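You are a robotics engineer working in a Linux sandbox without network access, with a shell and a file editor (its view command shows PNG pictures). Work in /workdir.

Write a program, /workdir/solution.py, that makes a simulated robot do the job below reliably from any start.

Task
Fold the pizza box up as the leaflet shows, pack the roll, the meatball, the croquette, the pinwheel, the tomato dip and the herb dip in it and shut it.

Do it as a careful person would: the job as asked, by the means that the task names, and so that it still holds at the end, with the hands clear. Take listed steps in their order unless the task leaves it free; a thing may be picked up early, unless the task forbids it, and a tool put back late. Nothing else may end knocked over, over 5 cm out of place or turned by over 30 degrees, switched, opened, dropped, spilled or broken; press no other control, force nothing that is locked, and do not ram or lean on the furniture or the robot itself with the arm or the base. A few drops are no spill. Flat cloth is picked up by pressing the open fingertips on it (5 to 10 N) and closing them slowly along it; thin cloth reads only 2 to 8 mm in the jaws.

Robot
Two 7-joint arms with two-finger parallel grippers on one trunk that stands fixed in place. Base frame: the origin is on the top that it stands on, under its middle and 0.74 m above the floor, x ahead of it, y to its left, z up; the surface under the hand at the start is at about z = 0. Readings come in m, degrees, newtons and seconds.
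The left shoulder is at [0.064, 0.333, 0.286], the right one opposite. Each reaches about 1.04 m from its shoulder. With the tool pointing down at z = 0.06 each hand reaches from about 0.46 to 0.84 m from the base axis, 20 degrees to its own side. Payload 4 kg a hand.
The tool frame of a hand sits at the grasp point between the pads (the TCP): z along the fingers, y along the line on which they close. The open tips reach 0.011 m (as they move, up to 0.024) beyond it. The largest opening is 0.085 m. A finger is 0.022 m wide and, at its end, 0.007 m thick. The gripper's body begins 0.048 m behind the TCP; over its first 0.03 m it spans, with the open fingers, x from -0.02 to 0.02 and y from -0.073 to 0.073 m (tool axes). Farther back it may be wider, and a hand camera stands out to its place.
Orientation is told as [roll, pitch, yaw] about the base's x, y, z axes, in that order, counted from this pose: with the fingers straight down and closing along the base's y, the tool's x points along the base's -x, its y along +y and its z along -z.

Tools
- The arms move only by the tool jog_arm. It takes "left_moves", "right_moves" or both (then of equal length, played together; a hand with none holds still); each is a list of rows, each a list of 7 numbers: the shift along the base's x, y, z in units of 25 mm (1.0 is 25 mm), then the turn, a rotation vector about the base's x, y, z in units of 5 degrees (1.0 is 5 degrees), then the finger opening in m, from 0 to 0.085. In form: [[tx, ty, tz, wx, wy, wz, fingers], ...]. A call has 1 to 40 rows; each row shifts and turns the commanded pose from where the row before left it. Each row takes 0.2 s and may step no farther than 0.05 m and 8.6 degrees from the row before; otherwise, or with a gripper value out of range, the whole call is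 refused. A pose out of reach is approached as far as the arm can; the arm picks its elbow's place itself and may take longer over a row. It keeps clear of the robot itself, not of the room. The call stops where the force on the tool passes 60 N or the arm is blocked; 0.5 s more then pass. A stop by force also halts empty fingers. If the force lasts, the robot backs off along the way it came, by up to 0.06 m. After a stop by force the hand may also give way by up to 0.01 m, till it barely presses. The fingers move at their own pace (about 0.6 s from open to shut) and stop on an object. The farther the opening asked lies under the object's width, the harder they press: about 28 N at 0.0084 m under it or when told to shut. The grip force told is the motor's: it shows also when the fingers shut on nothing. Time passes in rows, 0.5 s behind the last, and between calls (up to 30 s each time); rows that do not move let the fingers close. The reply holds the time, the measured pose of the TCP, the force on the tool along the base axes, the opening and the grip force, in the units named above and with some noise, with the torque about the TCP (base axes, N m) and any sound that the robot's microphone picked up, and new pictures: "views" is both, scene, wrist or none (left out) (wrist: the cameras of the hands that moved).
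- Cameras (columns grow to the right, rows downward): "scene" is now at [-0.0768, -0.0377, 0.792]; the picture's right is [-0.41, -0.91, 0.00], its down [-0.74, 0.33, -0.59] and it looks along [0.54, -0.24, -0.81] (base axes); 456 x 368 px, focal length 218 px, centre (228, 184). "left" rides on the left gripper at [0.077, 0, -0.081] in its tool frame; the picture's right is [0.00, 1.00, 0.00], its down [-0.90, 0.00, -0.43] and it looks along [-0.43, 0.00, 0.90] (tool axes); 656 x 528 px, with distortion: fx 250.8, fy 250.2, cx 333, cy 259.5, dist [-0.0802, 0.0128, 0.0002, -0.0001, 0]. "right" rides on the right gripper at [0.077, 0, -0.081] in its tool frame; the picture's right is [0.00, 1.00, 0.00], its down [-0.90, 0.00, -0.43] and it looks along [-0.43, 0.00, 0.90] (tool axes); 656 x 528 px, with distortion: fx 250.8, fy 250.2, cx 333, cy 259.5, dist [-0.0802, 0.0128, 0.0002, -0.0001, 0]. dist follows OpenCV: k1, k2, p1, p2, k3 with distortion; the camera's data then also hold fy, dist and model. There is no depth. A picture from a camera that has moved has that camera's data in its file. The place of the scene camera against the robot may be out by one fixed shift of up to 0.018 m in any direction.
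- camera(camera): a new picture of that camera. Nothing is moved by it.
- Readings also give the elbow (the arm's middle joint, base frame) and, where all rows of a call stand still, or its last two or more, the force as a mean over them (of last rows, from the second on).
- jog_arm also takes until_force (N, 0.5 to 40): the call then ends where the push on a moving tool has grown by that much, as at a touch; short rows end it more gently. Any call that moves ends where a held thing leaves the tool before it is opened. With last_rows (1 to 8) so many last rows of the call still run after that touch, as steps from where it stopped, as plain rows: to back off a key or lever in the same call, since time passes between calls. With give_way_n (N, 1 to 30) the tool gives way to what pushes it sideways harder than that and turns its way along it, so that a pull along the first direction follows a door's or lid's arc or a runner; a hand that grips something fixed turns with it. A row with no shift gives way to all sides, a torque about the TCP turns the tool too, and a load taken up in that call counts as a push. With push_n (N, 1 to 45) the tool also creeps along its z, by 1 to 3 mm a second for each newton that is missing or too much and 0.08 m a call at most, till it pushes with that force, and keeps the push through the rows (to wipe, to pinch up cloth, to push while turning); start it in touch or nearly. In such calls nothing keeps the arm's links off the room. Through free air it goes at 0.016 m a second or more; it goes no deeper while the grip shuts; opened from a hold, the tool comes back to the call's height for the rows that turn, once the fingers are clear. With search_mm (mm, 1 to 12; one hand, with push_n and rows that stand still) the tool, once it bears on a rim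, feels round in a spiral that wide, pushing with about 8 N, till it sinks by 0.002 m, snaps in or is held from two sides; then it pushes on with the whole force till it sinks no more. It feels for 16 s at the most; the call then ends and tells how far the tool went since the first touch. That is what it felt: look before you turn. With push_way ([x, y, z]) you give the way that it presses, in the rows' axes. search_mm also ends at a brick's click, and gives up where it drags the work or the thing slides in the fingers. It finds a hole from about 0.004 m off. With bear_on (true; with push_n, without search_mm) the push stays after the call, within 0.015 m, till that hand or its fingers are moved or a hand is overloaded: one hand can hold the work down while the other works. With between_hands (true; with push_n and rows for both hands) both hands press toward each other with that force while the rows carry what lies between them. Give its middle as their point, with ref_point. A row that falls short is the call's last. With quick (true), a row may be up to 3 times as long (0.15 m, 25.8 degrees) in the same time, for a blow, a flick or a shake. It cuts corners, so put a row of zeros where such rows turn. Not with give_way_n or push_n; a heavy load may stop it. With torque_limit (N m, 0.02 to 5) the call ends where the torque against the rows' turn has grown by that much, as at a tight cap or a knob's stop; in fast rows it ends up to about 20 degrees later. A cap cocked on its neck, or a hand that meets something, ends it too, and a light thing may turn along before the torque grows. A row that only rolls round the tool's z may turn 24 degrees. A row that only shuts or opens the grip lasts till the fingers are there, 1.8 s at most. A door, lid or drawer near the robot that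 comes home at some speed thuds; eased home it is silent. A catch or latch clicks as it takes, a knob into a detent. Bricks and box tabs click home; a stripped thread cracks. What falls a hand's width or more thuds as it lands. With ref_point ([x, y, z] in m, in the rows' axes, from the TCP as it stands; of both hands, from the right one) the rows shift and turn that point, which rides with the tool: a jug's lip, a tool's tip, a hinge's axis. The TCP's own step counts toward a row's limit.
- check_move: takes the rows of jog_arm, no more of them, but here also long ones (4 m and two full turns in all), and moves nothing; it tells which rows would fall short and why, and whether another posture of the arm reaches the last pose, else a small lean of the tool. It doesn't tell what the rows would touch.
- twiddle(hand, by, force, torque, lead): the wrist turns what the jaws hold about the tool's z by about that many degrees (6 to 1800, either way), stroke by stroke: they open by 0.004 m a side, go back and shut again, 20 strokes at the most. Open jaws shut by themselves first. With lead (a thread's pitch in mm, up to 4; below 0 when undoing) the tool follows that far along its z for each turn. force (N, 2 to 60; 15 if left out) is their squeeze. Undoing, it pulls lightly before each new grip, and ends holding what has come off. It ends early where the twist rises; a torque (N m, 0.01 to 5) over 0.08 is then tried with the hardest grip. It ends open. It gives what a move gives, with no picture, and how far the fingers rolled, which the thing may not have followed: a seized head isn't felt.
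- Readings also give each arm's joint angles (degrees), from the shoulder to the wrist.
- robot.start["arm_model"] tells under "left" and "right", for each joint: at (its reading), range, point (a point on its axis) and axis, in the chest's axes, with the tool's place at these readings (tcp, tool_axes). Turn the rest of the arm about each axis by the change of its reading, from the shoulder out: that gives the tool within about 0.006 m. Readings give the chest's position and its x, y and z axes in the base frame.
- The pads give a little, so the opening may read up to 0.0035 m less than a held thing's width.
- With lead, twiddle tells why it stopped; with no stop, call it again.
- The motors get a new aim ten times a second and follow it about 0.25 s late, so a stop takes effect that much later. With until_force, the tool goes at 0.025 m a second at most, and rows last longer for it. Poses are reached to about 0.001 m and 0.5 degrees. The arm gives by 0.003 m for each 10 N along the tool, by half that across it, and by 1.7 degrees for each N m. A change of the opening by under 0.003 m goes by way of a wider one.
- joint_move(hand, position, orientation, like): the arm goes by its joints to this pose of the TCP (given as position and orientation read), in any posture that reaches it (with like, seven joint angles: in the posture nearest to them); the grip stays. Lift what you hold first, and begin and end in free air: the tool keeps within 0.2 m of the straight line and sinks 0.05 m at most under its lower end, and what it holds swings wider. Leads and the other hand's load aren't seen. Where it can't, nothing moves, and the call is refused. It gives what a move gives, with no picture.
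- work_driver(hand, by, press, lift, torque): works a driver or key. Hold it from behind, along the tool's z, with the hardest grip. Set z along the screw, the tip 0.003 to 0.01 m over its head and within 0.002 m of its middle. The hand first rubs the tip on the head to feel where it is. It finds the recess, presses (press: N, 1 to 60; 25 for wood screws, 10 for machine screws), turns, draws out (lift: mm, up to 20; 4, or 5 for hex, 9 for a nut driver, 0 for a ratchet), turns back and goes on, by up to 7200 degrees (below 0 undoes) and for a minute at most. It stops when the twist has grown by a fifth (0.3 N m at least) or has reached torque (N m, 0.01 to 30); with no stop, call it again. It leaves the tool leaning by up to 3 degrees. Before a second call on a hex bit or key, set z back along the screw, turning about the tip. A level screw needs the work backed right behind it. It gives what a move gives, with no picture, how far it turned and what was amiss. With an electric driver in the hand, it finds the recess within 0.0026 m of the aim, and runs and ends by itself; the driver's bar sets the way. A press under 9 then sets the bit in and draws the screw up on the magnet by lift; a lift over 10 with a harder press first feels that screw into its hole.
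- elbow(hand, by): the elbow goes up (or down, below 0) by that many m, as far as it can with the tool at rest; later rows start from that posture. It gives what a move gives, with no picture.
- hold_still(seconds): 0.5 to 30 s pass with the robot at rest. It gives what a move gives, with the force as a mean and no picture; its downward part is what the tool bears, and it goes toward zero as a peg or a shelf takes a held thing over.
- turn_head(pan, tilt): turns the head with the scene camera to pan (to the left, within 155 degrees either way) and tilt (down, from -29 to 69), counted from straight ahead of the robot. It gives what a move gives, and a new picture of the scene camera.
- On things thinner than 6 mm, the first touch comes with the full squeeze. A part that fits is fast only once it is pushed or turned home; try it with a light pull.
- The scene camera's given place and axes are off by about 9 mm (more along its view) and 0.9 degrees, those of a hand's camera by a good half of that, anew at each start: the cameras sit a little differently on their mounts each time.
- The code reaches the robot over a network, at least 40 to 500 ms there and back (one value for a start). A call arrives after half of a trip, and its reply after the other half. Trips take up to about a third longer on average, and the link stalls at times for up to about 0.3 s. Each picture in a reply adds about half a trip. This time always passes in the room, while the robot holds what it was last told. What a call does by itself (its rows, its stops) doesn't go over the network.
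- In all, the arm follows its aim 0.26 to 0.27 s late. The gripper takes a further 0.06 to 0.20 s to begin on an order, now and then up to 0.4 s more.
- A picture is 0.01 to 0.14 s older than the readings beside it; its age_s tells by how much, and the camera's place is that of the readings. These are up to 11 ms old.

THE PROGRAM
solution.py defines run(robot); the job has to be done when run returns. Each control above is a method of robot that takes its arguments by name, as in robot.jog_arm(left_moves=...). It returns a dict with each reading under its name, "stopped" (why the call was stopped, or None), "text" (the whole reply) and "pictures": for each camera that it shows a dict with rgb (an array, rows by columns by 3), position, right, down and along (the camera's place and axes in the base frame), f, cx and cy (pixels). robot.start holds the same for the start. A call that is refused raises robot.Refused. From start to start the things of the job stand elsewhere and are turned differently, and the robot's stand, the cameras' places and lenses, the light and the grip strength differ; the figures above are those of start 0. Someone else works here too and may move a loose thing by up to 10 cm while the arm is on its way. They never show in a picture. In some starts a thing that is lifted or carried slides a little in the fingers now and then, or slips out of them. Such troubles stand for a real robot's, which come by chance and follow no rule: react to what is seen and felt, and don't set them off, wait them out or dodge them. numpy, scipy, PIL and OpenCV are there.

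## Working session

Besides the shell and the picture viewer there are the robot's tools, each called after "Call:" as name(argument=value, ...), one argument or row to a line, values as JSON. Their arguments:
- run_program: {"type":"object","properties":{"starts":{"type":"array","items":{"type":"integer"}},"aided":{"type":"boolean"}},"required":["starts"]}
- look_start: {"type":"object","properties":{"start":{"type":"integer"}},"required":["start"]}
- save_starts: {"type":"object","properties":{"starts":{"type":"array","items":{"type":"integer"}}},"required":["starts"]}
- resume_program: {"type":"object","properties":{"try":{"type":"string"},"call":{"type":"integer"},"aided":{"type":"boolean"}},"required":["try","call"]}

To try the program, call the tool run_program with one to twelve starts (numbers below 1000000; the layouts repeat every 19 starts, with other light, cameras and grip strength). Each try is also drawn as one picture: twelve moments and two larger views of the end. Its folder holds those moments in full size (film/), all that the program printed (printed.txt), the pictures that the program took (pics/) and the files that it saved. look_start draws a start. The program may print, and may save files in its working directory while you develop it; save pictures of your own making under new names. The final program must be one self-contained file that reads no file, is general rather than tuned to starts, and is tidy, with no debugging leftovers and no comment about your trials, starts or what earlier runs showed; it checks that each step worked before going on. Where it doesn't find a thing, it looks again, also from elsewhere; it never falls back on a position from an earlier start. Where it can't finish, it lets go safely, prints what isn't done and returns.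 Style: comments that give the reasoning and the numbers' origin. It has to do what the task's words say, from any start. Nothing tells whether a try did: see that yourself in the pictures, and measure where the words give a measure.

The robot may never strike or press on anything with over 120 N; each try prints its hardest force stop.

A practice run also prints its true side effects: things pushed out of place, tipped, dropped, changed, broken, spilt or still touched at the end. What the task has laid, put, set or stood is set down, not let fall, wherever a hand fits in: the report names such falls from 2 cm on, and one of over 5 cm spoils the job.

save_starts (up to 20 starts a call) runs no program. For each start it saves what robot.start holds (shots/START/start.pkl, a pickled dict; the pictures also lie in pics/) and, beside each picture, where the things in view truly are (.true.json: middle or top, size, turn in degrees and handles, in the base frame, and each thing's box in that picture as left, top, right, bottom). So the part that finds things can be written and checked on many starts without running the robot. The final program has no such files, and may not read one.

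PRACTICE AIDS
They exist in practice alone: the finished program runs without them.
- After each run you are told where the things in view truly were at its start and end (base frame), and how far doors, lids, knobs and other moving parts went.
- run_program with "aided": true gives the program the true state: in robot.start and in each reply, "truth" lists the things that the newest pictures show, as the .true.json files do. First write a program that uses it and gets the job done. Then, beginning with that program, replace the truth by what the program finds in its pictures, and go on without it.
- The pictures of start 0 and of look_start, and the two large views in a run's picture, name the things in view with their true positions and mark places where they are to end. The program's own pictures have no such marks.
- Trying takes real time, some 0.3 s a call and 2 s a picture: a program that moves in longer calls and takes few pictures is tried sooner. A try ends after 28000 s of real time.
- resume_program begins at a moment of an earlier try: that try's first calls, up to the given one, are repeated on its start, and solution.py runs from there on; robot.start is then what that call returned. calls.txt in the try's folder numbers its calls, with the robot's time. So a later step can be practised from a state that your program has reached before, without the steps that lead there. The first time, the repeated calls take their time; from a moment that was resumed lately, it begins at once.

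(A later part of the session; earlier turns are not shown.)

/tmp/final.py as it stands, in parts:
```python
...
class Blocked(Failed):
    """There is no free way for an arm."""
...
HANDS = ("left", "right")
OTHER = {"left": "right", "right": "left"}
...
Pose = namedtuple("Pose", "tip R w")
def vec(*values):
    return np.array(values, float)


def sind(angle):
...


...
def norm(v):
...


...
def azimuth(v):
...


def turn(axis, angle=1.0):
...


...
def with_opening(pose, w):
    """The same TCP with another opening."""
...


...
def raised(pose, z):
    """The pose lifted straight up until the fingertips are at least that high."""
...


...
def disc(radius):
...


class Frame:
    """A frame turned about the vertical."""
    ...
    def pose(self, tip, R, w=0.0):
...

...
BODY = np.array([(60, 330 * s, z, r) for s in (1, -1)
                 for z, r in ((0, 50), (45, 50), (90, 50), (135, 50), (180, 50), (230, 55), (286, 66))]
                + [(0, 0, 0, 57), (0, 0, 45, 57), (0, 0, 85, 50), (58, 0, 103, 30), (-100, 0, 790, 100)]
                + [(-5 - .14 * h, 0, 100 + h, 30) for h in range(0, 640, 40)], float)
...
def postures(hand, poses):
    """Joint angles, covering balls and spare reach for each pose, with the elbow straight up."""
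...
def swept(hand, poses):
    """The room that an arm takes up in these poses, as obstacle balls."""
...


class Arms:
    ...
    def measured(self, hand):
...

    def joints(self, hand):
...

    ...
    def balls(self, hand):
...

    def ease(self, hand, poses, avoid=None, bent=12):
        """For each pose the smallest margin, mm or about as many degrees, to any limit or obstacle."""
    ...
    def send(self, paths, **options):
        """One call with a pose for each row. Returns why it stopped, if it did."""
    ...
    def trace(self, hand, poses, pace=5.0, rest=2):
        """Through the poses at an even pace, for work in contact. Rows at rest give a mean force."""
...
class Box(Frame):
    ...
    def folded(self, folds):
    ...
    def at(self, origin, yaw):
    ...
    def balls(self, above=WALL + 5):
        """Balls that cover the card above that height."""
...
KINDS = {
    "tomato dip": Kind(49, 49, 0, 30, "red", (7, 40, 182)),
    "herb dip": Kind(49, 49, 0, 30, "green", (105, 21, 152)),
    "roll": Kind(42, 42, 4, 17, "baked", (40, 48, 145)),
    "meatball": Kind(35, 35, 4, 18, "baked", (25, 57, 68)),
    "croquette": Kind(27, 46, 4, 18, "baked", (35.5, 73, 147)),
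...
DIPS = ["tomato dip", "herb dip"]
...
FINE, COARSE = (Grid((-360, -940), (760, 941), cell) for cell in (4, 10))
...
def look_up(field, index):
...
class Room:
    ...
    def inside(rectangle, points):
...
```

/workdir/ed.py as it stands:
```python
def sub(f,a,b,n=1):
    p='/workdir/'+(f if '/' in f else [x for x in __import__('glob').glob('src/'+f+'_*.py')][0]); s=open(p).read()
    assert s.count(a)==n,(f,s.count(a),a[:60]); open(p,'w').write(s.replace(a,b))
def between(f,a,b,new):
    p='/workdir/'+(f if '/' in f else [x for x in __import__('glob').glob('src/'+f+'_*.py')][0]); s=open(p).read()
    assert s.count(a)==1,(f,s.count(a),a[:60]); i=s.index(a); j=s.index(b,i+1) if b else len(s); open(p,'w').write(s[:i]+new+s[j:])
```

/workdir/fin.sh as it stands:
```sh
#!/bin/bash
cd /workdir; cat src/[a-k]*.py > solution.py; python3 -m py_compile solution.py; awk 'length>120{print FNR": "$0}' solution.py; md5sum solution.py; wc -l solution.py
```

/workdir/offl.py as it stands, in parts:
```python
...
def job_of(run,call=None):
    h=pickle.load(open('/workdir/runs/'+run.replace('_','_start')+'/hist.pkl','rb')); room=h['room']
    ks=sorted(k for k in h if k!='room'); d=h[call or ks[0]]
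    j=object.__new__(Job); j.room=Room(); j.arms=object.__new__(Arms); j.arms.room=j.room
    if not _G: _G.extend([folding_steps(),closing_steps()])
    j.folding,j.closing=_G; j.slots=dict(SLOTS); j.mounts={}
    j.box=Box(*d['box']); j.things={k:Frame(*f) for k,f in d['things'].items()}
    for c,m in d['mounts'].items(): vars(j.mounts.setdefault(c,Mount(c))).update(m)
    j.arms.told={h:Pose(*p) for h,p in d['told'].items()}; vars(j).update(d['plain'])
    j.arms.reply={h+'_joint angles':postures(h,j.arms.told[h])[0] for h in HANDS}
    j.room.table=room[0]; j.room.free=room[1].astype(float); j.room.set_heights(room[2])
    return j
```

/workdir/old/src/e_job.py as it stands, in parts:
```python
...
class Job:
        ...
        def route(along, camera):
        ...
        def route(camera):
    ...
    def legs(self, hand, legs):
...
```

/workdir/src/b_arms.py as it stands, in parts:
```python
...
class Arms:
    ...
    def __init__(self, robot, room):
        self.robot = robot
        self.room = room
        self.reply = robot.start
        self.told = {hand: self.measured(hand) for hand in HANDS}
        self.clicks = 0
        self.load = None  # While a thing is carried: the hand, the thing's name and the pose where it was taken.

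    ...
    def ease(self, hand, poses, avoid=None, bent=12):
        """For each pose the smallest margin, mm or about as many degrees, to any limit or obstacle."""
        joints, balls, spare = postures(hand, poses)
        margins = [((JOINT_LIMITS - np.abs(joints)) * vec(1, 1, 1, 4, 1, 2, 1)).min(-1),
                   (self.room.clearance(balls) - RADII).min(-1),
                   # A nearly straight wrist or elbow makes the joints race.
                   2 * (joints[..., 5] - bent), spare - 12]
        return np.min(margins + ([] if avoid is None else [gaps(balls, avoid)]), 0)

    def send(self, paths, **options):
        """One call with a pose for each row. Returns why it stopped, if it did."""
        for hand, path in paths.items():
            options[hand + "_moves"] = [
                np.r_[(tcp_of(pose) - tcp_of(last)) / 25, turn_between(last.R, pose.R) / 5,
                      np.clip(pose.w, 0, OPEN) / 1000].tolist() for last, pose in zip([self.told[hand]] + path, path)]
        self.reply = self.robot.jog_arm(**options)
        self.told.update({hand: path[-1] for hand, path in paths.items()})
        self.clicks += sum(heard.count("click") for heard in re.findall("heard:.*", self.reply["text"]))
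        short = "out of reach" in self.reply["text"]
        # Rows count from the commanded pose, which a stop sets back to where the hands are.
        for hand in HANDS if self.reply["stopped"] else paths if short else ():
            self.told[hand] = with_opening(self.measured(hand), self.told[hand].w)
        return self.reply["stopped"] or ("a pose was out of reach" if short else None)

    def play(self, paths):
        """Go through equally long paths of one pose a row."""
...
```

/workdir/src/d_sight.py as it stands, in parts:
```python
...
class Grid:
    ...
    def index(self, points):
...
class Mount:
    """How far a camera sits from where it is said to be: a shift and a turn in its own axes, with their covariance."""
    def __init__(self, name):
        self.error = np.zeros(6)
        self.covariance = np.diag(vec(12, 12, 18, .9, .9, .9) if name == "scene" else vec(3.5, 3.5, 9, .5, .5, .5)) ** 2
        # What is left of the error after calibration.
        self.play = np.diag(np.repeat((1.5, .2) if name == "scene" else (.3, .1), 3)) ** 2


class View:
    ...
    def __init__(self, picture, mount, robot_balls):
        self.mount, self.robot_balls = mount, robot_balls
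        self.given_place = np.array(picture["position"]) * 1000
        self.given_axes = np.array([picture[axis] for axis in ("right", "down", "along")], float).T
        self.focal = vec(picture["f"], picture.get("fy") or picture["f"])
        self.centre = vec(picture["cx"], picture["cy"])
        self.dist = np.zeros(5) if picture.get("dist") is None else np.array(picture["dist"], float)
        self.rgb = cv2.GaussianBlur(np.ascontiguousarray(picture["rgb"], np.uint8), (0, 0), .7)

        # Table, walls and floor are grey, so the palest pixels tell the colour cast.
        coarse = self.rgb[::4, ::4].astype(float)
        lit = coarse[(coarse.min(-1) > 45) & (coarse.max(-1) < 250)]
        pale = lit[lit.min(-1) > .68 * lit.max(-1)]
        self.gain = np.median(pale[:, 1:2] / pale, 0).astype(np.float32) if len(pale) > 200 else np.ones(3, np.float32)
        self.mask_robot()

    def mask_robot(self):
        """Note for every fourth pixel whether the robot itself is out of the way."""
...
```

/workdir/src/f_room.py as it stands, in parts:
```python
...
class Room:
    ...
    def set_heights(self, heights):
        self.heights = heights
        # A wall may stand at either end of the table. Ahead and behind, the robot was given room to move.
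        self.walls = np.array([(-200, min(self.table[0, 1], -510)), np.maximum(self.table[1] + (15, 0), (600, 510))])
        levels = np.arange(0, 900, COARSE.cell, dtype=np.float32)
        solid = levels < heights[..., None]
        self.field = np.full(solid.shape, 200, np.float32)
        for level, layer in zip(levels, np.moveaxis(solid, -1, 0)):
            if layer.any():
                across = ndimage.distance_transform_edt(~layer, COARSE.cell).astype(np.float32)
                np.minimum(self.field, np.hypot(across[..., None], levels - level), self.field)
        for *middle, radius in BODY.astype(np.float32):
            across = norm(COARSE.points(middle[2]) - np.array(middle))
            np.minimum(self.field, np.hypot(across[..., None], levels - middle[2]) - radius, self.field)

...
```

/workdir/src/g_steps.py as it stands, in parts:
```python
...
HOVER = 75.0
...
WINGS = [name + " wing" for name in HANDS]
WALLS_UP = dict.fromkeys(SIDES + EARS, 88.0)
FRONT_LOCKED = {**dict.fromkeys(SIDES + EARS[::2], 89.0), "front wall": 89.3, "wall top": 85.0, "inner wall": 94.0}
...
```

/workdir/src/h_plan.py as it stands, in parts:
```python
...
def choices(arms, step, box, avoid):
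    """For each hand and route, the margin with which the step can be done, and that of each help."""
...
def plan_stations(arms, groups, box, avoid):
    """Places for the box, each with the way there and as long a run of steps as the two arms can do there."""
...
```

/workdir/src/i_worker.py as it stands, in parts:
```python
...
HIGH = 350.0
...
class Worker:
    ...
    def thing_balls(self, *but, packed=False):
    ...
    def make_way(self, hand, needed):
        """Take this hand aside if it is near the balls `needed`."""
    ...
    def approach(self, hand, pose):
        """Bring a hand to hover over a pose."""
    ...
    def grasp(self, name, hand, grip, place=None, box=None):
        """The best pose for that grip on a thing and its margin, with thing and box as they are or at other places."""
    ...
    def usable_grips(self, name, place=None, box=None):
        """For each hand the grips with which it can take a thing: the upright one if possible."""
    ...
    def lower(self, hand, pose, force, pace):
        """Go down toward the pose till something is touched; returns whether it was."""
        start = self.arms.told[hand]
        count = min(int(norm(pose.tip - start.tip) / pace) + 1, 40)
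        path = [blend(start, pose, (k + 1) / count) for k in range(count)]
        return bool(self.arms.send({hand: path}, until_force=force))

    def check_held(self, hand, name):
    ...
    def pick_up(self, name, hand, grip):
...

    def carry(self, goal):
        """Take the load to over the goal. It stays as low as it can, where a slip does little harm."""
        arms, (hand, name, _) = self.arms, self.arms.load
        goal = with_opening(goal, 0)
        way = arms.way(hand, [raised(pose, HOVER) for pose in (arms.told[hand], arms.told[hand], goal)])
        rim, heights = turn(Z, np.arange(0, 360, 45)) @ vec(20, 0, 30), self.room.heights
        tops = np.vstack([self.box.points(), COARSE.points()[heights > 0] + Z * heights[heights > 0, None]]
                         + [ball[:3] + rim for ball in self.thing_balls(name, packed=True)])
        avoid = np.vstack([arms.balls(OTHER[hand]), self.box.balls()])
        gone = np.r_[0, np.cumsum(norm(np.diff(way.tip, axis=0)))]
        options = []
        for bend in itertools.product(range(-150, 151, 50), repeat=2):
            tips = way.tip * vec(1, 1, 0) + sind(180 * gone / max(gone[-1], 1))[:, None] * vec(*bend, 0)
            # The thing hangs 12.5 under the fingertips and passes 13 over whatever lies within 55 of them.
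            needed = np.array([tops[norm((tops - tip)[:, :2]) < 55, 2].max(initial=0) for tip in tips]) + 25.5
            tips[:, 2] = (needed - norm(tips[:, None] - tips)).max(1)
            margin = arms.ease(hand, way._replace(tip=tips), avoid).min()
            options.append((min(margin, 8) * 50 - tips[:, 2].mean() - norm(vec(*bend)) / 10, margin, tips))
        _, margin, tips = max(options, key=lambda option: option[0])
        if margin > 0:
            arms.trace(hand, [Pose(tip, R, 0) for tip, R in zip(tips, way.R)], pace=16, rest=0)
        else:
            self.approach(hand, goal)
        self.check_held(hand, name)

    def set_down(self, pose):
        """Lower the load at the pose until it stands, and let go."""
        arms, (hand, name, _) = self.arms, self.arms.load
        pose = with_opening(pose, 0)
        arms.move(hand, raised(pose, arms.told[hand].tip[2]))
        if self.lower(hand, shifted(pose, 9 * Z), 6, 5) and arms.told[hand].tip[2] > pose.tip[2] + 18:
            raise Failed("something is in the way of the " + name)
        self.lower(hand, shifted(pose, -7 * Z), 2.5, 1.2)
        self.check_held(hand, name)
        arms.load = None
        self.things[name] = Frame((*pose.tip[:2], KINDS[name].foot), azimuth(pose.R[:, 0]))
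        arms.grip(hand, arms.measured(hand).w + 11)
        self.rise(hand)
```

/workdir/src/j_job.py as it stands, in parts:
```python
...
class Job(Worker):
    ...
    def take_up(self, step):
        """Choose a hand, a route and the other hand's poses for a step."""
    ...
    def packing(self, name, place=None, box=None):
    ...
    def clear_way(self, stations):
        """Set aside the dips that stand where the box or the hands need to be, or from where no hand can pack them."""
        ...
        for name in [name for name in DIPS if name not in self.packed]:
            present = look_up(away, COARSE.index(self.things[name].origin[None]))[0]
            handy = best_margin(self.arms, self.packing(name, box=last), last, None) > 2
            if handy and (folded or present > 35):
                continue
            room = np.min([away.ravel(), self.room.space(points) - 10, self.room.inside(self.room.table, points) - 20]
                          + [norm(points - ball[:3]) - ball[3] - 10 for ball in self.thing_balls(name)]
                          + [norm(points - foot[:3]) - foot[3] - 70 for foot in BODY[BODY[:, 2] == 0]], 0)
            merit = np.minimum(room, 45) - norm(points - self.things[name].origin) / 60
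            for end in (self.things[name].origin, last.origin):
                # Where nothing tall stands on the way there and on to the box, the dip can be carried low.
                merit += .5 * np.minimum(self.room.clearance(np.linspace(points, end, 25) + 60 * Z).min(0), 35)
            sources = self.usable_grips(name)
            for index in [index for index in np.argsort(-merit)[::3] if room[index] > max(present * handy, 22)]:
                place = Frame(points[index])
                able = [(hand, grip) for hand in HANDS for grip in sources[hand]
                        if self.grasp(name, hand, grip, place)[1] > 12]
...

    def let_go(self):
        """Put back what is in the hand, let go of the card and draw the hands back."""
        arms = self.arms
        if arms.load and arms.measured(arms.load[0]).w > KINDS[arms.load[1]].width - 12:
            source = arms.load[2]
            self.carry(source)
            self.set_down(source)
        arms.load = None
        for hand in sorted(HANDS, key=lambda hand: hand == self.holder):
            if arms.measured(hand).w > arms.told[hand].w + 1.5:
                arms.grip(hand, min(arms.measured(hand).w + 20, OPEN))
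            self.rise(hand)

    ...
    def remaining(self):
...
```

```bash
cd /workdir && cat > e1.py <<'E'
from ed import *
# colour cast
sub('d','''else (.3, .1), 3)) ** 2
''','''else (.3, .1), 3)) ** 2
        self.gain = None  # What roughly takes the camera's colour cast off red, green and blue.
''')
between('d','''        pale = lit[lit.min''','''        self.mask_robot()''','''        gains = lit[:, 1:2] / lit
        if mount.gain is None:
            # The first picture is taken from high up and shows little card. Casts run from blue to orange, not green.
            mount.gain = np.median(gains[np.abs(np.log(gains.prod(1))) < .25], 0)
        pale = gains[np.ptp(np.log(gains / mount.gain), axis=1) < .25]
        self.gain = (np.median(pale, 0) if len(pale) > 200 else mount.gain).astype(np.float32)
''')
# poses that were out of reach, and the robot's own distance from its columns
sub('b','''        self.clicks = 0
''','''        self.unreached = {hand: [] for hand in HANDS}  # Poses near which the arm fell short against expectation.
        self.clicks = 0
''')
sub('b','''                   2 * (joints[..., 5] - bent), spare - 12]
''','''                   2 * (joints[..., 5] - bent), spare - 12]
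        margins += [norm((balls - postures(hand, pose)[1]) * vec(1, 1, .3)).max(-1) - 15 for pose in self.unreached[hand]]
''')
sub('b','''self.told[hand].w)
        return self.reply["stopped"] or''','''self.told[hand].w)
            if hand + " hand out of reach" in self.reply["text"]:
                self.unreached[hand].append(self.told[hand])
        return self.reply["stopped"] or''')
sub('f','''        for *middle, radius in BODY.astype(np.float32):
''','''        # The robot keeps its hands some 10 farther from the columns under its shoulders than they need to be.
        columns = (BODY[:, 1] != 0) & (BODY[:, 2] > 50) & (BODY[:, 2] < 200)
        for *middle, radius in (BODY + np.outer(columns, (0, 0, 0, 10))).astype(np.float32):
''')
sub('i','''        return bool(self.arms.send({hand: path}, until_force=force))
''','''        stopped = self.arms.send({hand: path}, until_force=force)
        if stopped and "out of reach" in stopped:
            raise Blocked(stopped)
        return bool(stopped)
''')
between('i','    def carry(self, goal):','    def set_down(','''    def low_way(self, hand, name, start, goal, box, avoid=()):
        """Poses that take a thing to over the goal, upright and low, where a slip does little harm; and their margin."""
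        arms, shares, random = self.arms, np.linspace(0, 1, 45), np.random.default_rng(0)
        rim, heights = turn(Z, np.arange(0, 360, 45)) @ vec(20, 0, 30), self.room.heights.astype(float)
        tops = np.vstack([box.points()] + [ball[:3] + rim for ball in self.thing_balls(name, packed=True)])
        cells = np.clip(np.round(COARSE.index(tops)), 0, np.array(COARSE.shape) - 1).astype(int)
        np.maximum.at(heights, tuple(cells.T), tops[:, 2])
        # The thing hangs 12.5 under the fingertips and passes 13 over whatever lies within 55 of them.
        heights = ndimage.maximum_filter(heights, footprint=disc(5)) + 25.5
        avoid = np.vstack([box.balls(), *avoid])

        # The way of a move by the joints turns the wrist the right way round. It is bent by three waves.
        way = arms.way(hand, [raised(pose, HOVER) for pose in (start, start, goal)])
        gone = np.r_[0, np.cumsum(norm(np.diff(way.tip, axis=0)) + 1e-3)]
        x, y, yaws = (np.interp(shares * gone[-1], gone, values) for values in
                      (*way.tip.T[:2], np.unwrap(azimuth(way.R[:, :, 1].T), period=360)))
        R, waves = turn(Z, yaws - yaws[-1]) @ goal.R, sind(np.outer(shares, (180, 360, 540)))

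        def rated(bends):
            tips = np.c_[x, y, 0 * x] + waves @ bends
            needed = np.maximum(look_up(heights, np.round(COARSE.index(tips))), tips[:, 2])
            tips[:, 2] = (ndimage.maximum_filter(needed, 3) - norm((tips[:, None] - tips)[..., :2])).max(1)
            poses = Pose(tips, R, np.full(len(tips), KINDS[name].width))
            eases, steps = arms.ease(hand, poses, avoid), norm(np.diff(tips, axis=0)) + 1e-3
            cost = 30 * np.maximum(8 - eases, 0).sum() + np.average(tips[1:, 2], weights=steps) + steps.sum() / 25
            return cost, bends, poses, eases.min()

        tried = [rated(np.zeros((3, 3)))]
        for spread in np.geomspace(150, 10, 300):
            tried.sort(key=lambda entry: entry[0])
            parent = tried[random.integers(min(len(tried), spread / 10))][1]
            tried.append(rated(parent + random.normal(0, spread, (3, 3)) / ((1,), (2,), (3,))))
        return min(tried, key=lambda entry: entry[0])[2:]

    def carry(self, goal):
        """Take the load to over the goal."""
        arms, (hand, name, _) = self.arms, self.arms.load
        goal = with_opening(goal, KINDS[name].width)
        way, margin = self.low_way(hand, name, arms.measured(hand), goal, self.box)
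        if arms.ease(hand, way, arms.balls(OTHER[hand])).min() < min(margin, 10):
            self.make_way(OTHER[hand], swept(hand, way))
            way, margin = self.low_way(hand, name, arms.measured(hand), goal, self.box, [arms.balls(OTHER[hand])])
        if margin > 0:
            arms.trace(hand, [with_opening(Pose(*fields), 0) for fields in zip(*way)], pace=16, rest=0)
        else:
            self.approach(hand, with_opening(goal, 0))
        self.check_held(hand, name)

''')
between('j','''            merit = np.minimum(room, 45)''','    def let_go(','''            order = np.argsort(norm(points - self.things[name].origin) / 60 - np.minimum(room, 45))
            parkings = self.parkings(name, points[order[room[order] > max(present * handy, 22)]], last)
            # The first that is as good as carrying it over the box's wall, or else the lowest of twelve.
            for _, hand, grip, goal in sorted(parkings, key=lambda parking: parking[0])[:1]:
                self.pick_up(name, hand, grip)
                self.carry(goal)
                self.set_down(goal)

    def parkings(self, name, points, last):
        """Ways to set a dip down at one of the points, each with the mean height of its way there and on to the box.

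        The search ends with the first that is low, or with the twelfth.
        """
        sources, found = self.usable_grips(name), []
        while len(points) and len(found) < 12 and not (found and found[-1][0] < 60):
            place = Frame(points[0])
            able = [(hand, grip) for hand in HANDS for grip in sources[hand]
                    if self.grasp(name, hand, grip, place)[1] > 12]
            onward = [choice for _, choice in choices(self.arms, self.packing(name, place, last), last, None)
                      if choice.margin > 8] if able else []
            points = points[norm(points - place.origin) > (80 if onward else 15)]
            if onward:
                (hand, grip), (_, packer, route, _) = able[0], onward[0]
                goal = self.grasp(name, hand, grip, place)[0]
                ways = [self.low_way(hand, name, self.grasp(name, hand, grip)[0], goal, self.box),
                        self.low_way(packer, name, self.grasp(name, packer, route.grip, place, last)[0],
                                     last.pose(*route.legs[0][0]), last)]
                height = np.mean([way.tip[:, 2].mean() if margin > 0 else HIGH for way, margin in ways])
                found.append((height, hand, grip, goal))
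        return found

''')
sub('j','''            # The first that is as good as carrying it over the box's wall, or else the lowest of twelve.
''','')
sub('./offl.py','j.arms.room=j.room','j.arms.room=j.room; j.arms.unreached={h:[] for h in HANDS}')
E
python3 e1.py; cat > t34.py <<'E'
from offl import *
def Hh(w,m): return f'{w.tip[:,2].mean():.0f}/{w.tip[:,2].max():.0f}'+('' if m>4 else f'(m{m:.0f})')
for run in sys.argv[1:]:
    j=job_of(run); t=time.time(); out=[]
    st=plan_stations(j.arms,j.remaining(),j.box,j.thing_balls(*DIPS)); t=time.time()
    cur={}
    def pick(n,h,g): cur.update(n=n,h=h,s=j.grasp(n,h,g)[0])
    def carry(goal): out.append(f"{cur['n'][:3]}{cur['h'][0]}"+(f"({goal.tip[0]:.0f},{goal.tip[1]:.0f})" if len(j.done)==0 else ' ')+Hh(*j.low_way(cur['h'],cur['n'],cur['s'],goal,j.box)))
    def sd(goal): j.things[cur['n']]=Frame(goal.tip[:2])
    j.pick_up,j.carry,j.set_down=pick,carry,sd
    j.clear_way(st); out.append(f'{time.time()-t:.0f}s |'); j.done=[1]
    j.box=st[-1][0].folded({**WALLS_UP,**FRONT_LOCKED,"back wall": 41, "lid": 9, "flap": 97,**dict.fromkeys(WINGS,47)})
    for n in KINDS:
        try: h,r,_=j.take_up(j.packing(n))
        except Failed: out.append(n+' FAILS'); continue
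        pick(n,h,r.grip); g=j.box.pose(*r.legs[0][0]); carry(g); sd(g); j.packed.append(n)
    print('L%d'%(int(run[4:])%19),len(st),*out,flush=True)
E
export OMP_NUM_THREADS=1 OPENBLAS_NUM_THREADS=1; (timeout 500 python3 t34.py 065_38 070_58 067_55 > o1.txt 2>&1 &) ; timeout 500 python3 t34.py 067_45 070_71 073_103 > o2.txt 2>&1; sleep 5; cat o1.txt o2.txt; python3 t31.py 073_108 073_103 070_58 070_69 059_7 070_75
```

```text
L0 5 toml(380,150)28/40 herl(380,240)29/70 2s | toml 40/68 herl 41/70 rolr 43/68 mear 39/66 cror 41/66 pinr 47/68
L1 5 toml(380,150)27/40 herl(380,240)26/40 3s | tomr 37/68 herl 43/68 rolr 57/97 mear 60/98 cror 46/66 pinr 53/142
L17 5 toml(380,160)26/26 herl(380,250)29/60 3s | tomr 41/68 herr 38/68 rolr 66/142 mear 71/180 cror 71/180 pinr 53/156
L7 6 toml(301,-180)45/80 herl(570,40)26/26 2s | tomr 50/80 herr 38/68 roll 63/160 meal 55/70 crol 43/66 pinl 44/70
L14 5 toml(30,499)27/27 herl(330,-170)43/80 2s | toml 76/163 herr 53/80 roll 93/180 meal 89/180 crol 89/168 pinl 82/180
L8 5 tomr(290,-470)26/27 herl(239,430)31/50 3s | tomr 39/66 herr 61/147 rolr 34/68 mear 45/68 crol 43/66 pinl 41/68
073_108 guess [ 1.1 -1.9] -0.4 fit [ 1.  -0.3] -0.2 met 0.95
073_103 guess [2.2 0.3] -0.4 fit [-0.  -0.1] -0.2 met 0.98
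070_58 guess [2.1 1.7] 0.3 fit [-0.5  0.6] 0.1 met 0.95
070_69 guess [-0.5  2.5] 0.3 fit [1.  0.5] 0.2 met 0.94
059_7 guess [-1.  -1.3] 0.3 fit [ 0.  -0.5] -0.1 met 0.96
070_75 guess [-3.3 -1.5] 0.1 fit [0.3 0.3] 0.2 met 0.96
```

```bash
cd /workdir && cat > e1.py <<'E'
from ed import *
sub('i','''            cost = 30 * np.maximum(8 - eases, 0).sum() + np.average(tips[1:, 2], weights=steps) + steps.sum() / 25
''','''            # At the table's edge it would fall to the floor, 740 below.
            falls = tips[:, 2] + np.interp(self.room.inside(self.room.table, tips), (0, 45), (740, 0))
            cost = 30 * np.maximum(8 - eases, 0).sum() + np.average(falls[1:], weights=steps) + steps.sum() / 40
''')
E
python3 e1.py; export OMP_NUM_THREADS=1 OPENBLAS_NUM_THREADS=1; (timeout 500 python3 t34.py 070_58 067_55 067_45 070_71 > o1.txt 2>&1 &) ; sleep 8; sed -i 's/np.geomspace(150, 10, 300)/np.geomspace(220, 10, 900)/' src/i_worker.py; timeout 500 python3 t34.py 070_58 067_55 067_45 070_71 > o2.txt 2>&1; cat o1.txt o2.txt
```

```text
L1 5 toml(380,150)28/40 herl(380,240)32/64 3s | tomr 43/68 herl 51/68 rolr 86/164 mear 73/180 cror 68/164 pinr 90/180
L17 5 toml(380,160)26/26 herl(380,250)40/64 3s | tomr 41/68 herr 54/68 rolr 84/180 mear 93/180 cror 62/180 pinr 88/180
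L7 6 toml(301,-180)36/80 herl(570,40)26/26 2s | tomr 48/80 herr 48/68 roll 56/68 meal 78/160 crol 38/70 pinl 44/70
L14 5 toml(30,499)27/27 herl(330,-170)44/80 2s | toml 86/180 herr 47/80 roll 93/180 meal 77/178 crol 87/180 pinl 76/180
L1 5 toml(380,150)27/40 herr(-140,-120)36/77 7s | tomr 43/68 herr 97/180 rolr 88/164 mear 80/180 cror 68/164 pinr 90/180
L17 5 toml(380,160)26/26 herl(380,250)35/64 7s | tomr 41/68 herr 50/68 rolr 77/180 mear 76/180 cror 73/180 pinr 63/161
L7 6 toml(301,-180)44/80 herl(570,40)26/26 6s | tomr 40/80 herr 36/68 roll 56/130 meal 48/130 crol 45/70 pinl 42/68
L14 5 toml(30,499)27/27 herl(330,-170)35/80 6s | toml 54/159 herr 68/80 roll 80/164 meal 87/180 crol 90/180 pinl 74/178
```

```bash
cd /workdir && cat > e1.py <<'E'
from ed import *
sub('i','np.geomspace(220, 10, 900)','np.geomspace(200, 10, 600)')
sub('i','(0, 45), (740, 0))','(0, 30), (740, 0))')
sub('j','found[-1][0] < 60','found[-1][0] < 50')
sub('i','''"""Poses that take a thing to over the goal, upright and low, where a slip does little harm; and their margin."""''','''"""Poses that take a thing to over the goal, and their margin. They stay low, where a slip does little harm."""''')
sub('b','''        margins += [norm((balls - postures(hand, pose)[1]) * vec(1, 1, .3)).max(-1) - 15 for pose in self.unreached[hand]]
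''','''        margins += [norm((balls - postures(hand, pose)[1]) * vec(1, 1, .3)).max(-1) - 15
                    for pose in self.unreached[hand]]
''')
E
python3 e1.py; awk 'length>120{print FILENAME":"FNR": "$0}' src/*.py; grep -n "def clear_way" -A26 src/j_job.py
./mk.sh
```

```text
283:    def clear_way(self, stations):
284-        """Set aside the dips that stand where the box or the hands need to be, or from where no hand can pack them."""
285-        card = np.vstack([box.at(place[:2], place[2]).points() for box, way, _ in stations for place in way[::-3]])
286-        taken = np.ones(COARSE.shape, bool)
287-        taken[tuple(np.round(COARSE.index(card)).astype(int).T)] = False
288-        # The fingers work up to 50 beside the card.
289-        away = ndimage.distance_transform_edt(taken, COARSE.cell) - 50
290-        last = stations[-1][0].folded({"back wall": 43, "lid": 10, "flap": 96})
291-        points, self.hover = COARSE.points().reshape(-1, 3), 90
292-        folded = len(stations) == 1 and stations[0][2][0].action == "pack"
293-        for name in [name for name in DIPS if name not in self.packed]:
294-            present = look_up(away, COARSE.index(self.things[name].origin[None]))[0]
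295-            handy = best_margin(self.arms, self.packing(name, box=last), last, None) > 2
296-            if handy and (folded or present > 35):
297-                continue
298-            room = np.min([away.ravel(), self.room.space(points) - 10, self.room.inside(self.room.table, points) - 20]
299-                          + [norm(points - ball[:3]) - ball[3] - 10 for ball in self.thing_balls(name)]
300-                          + [norm(points - foot[:3]) - foot[3] - 70 for foot in BODY[BODY[:, 2] == 0]], 0)
301-            order = np.argsort(norm(points - self.things[name].origin) / 60 - np.minimum(room, 45))
302-            parkings = self.parkings(name, points[order[room[order] > max(present * handy, 22)]], last)
303-            for _, hand, grip, goal in sorted(parkings, key=lambda parking: parking[0])[:1]:
304-                self.pick_up(name, hand, grip)
305-                self.carry(goal)
306-                self.set_down(goal)
307-
308-    def parkings(self, name, points, last):
309-        """Ways to set a dip down at one of the points, each with the mean height of its way there and on to the box.
```

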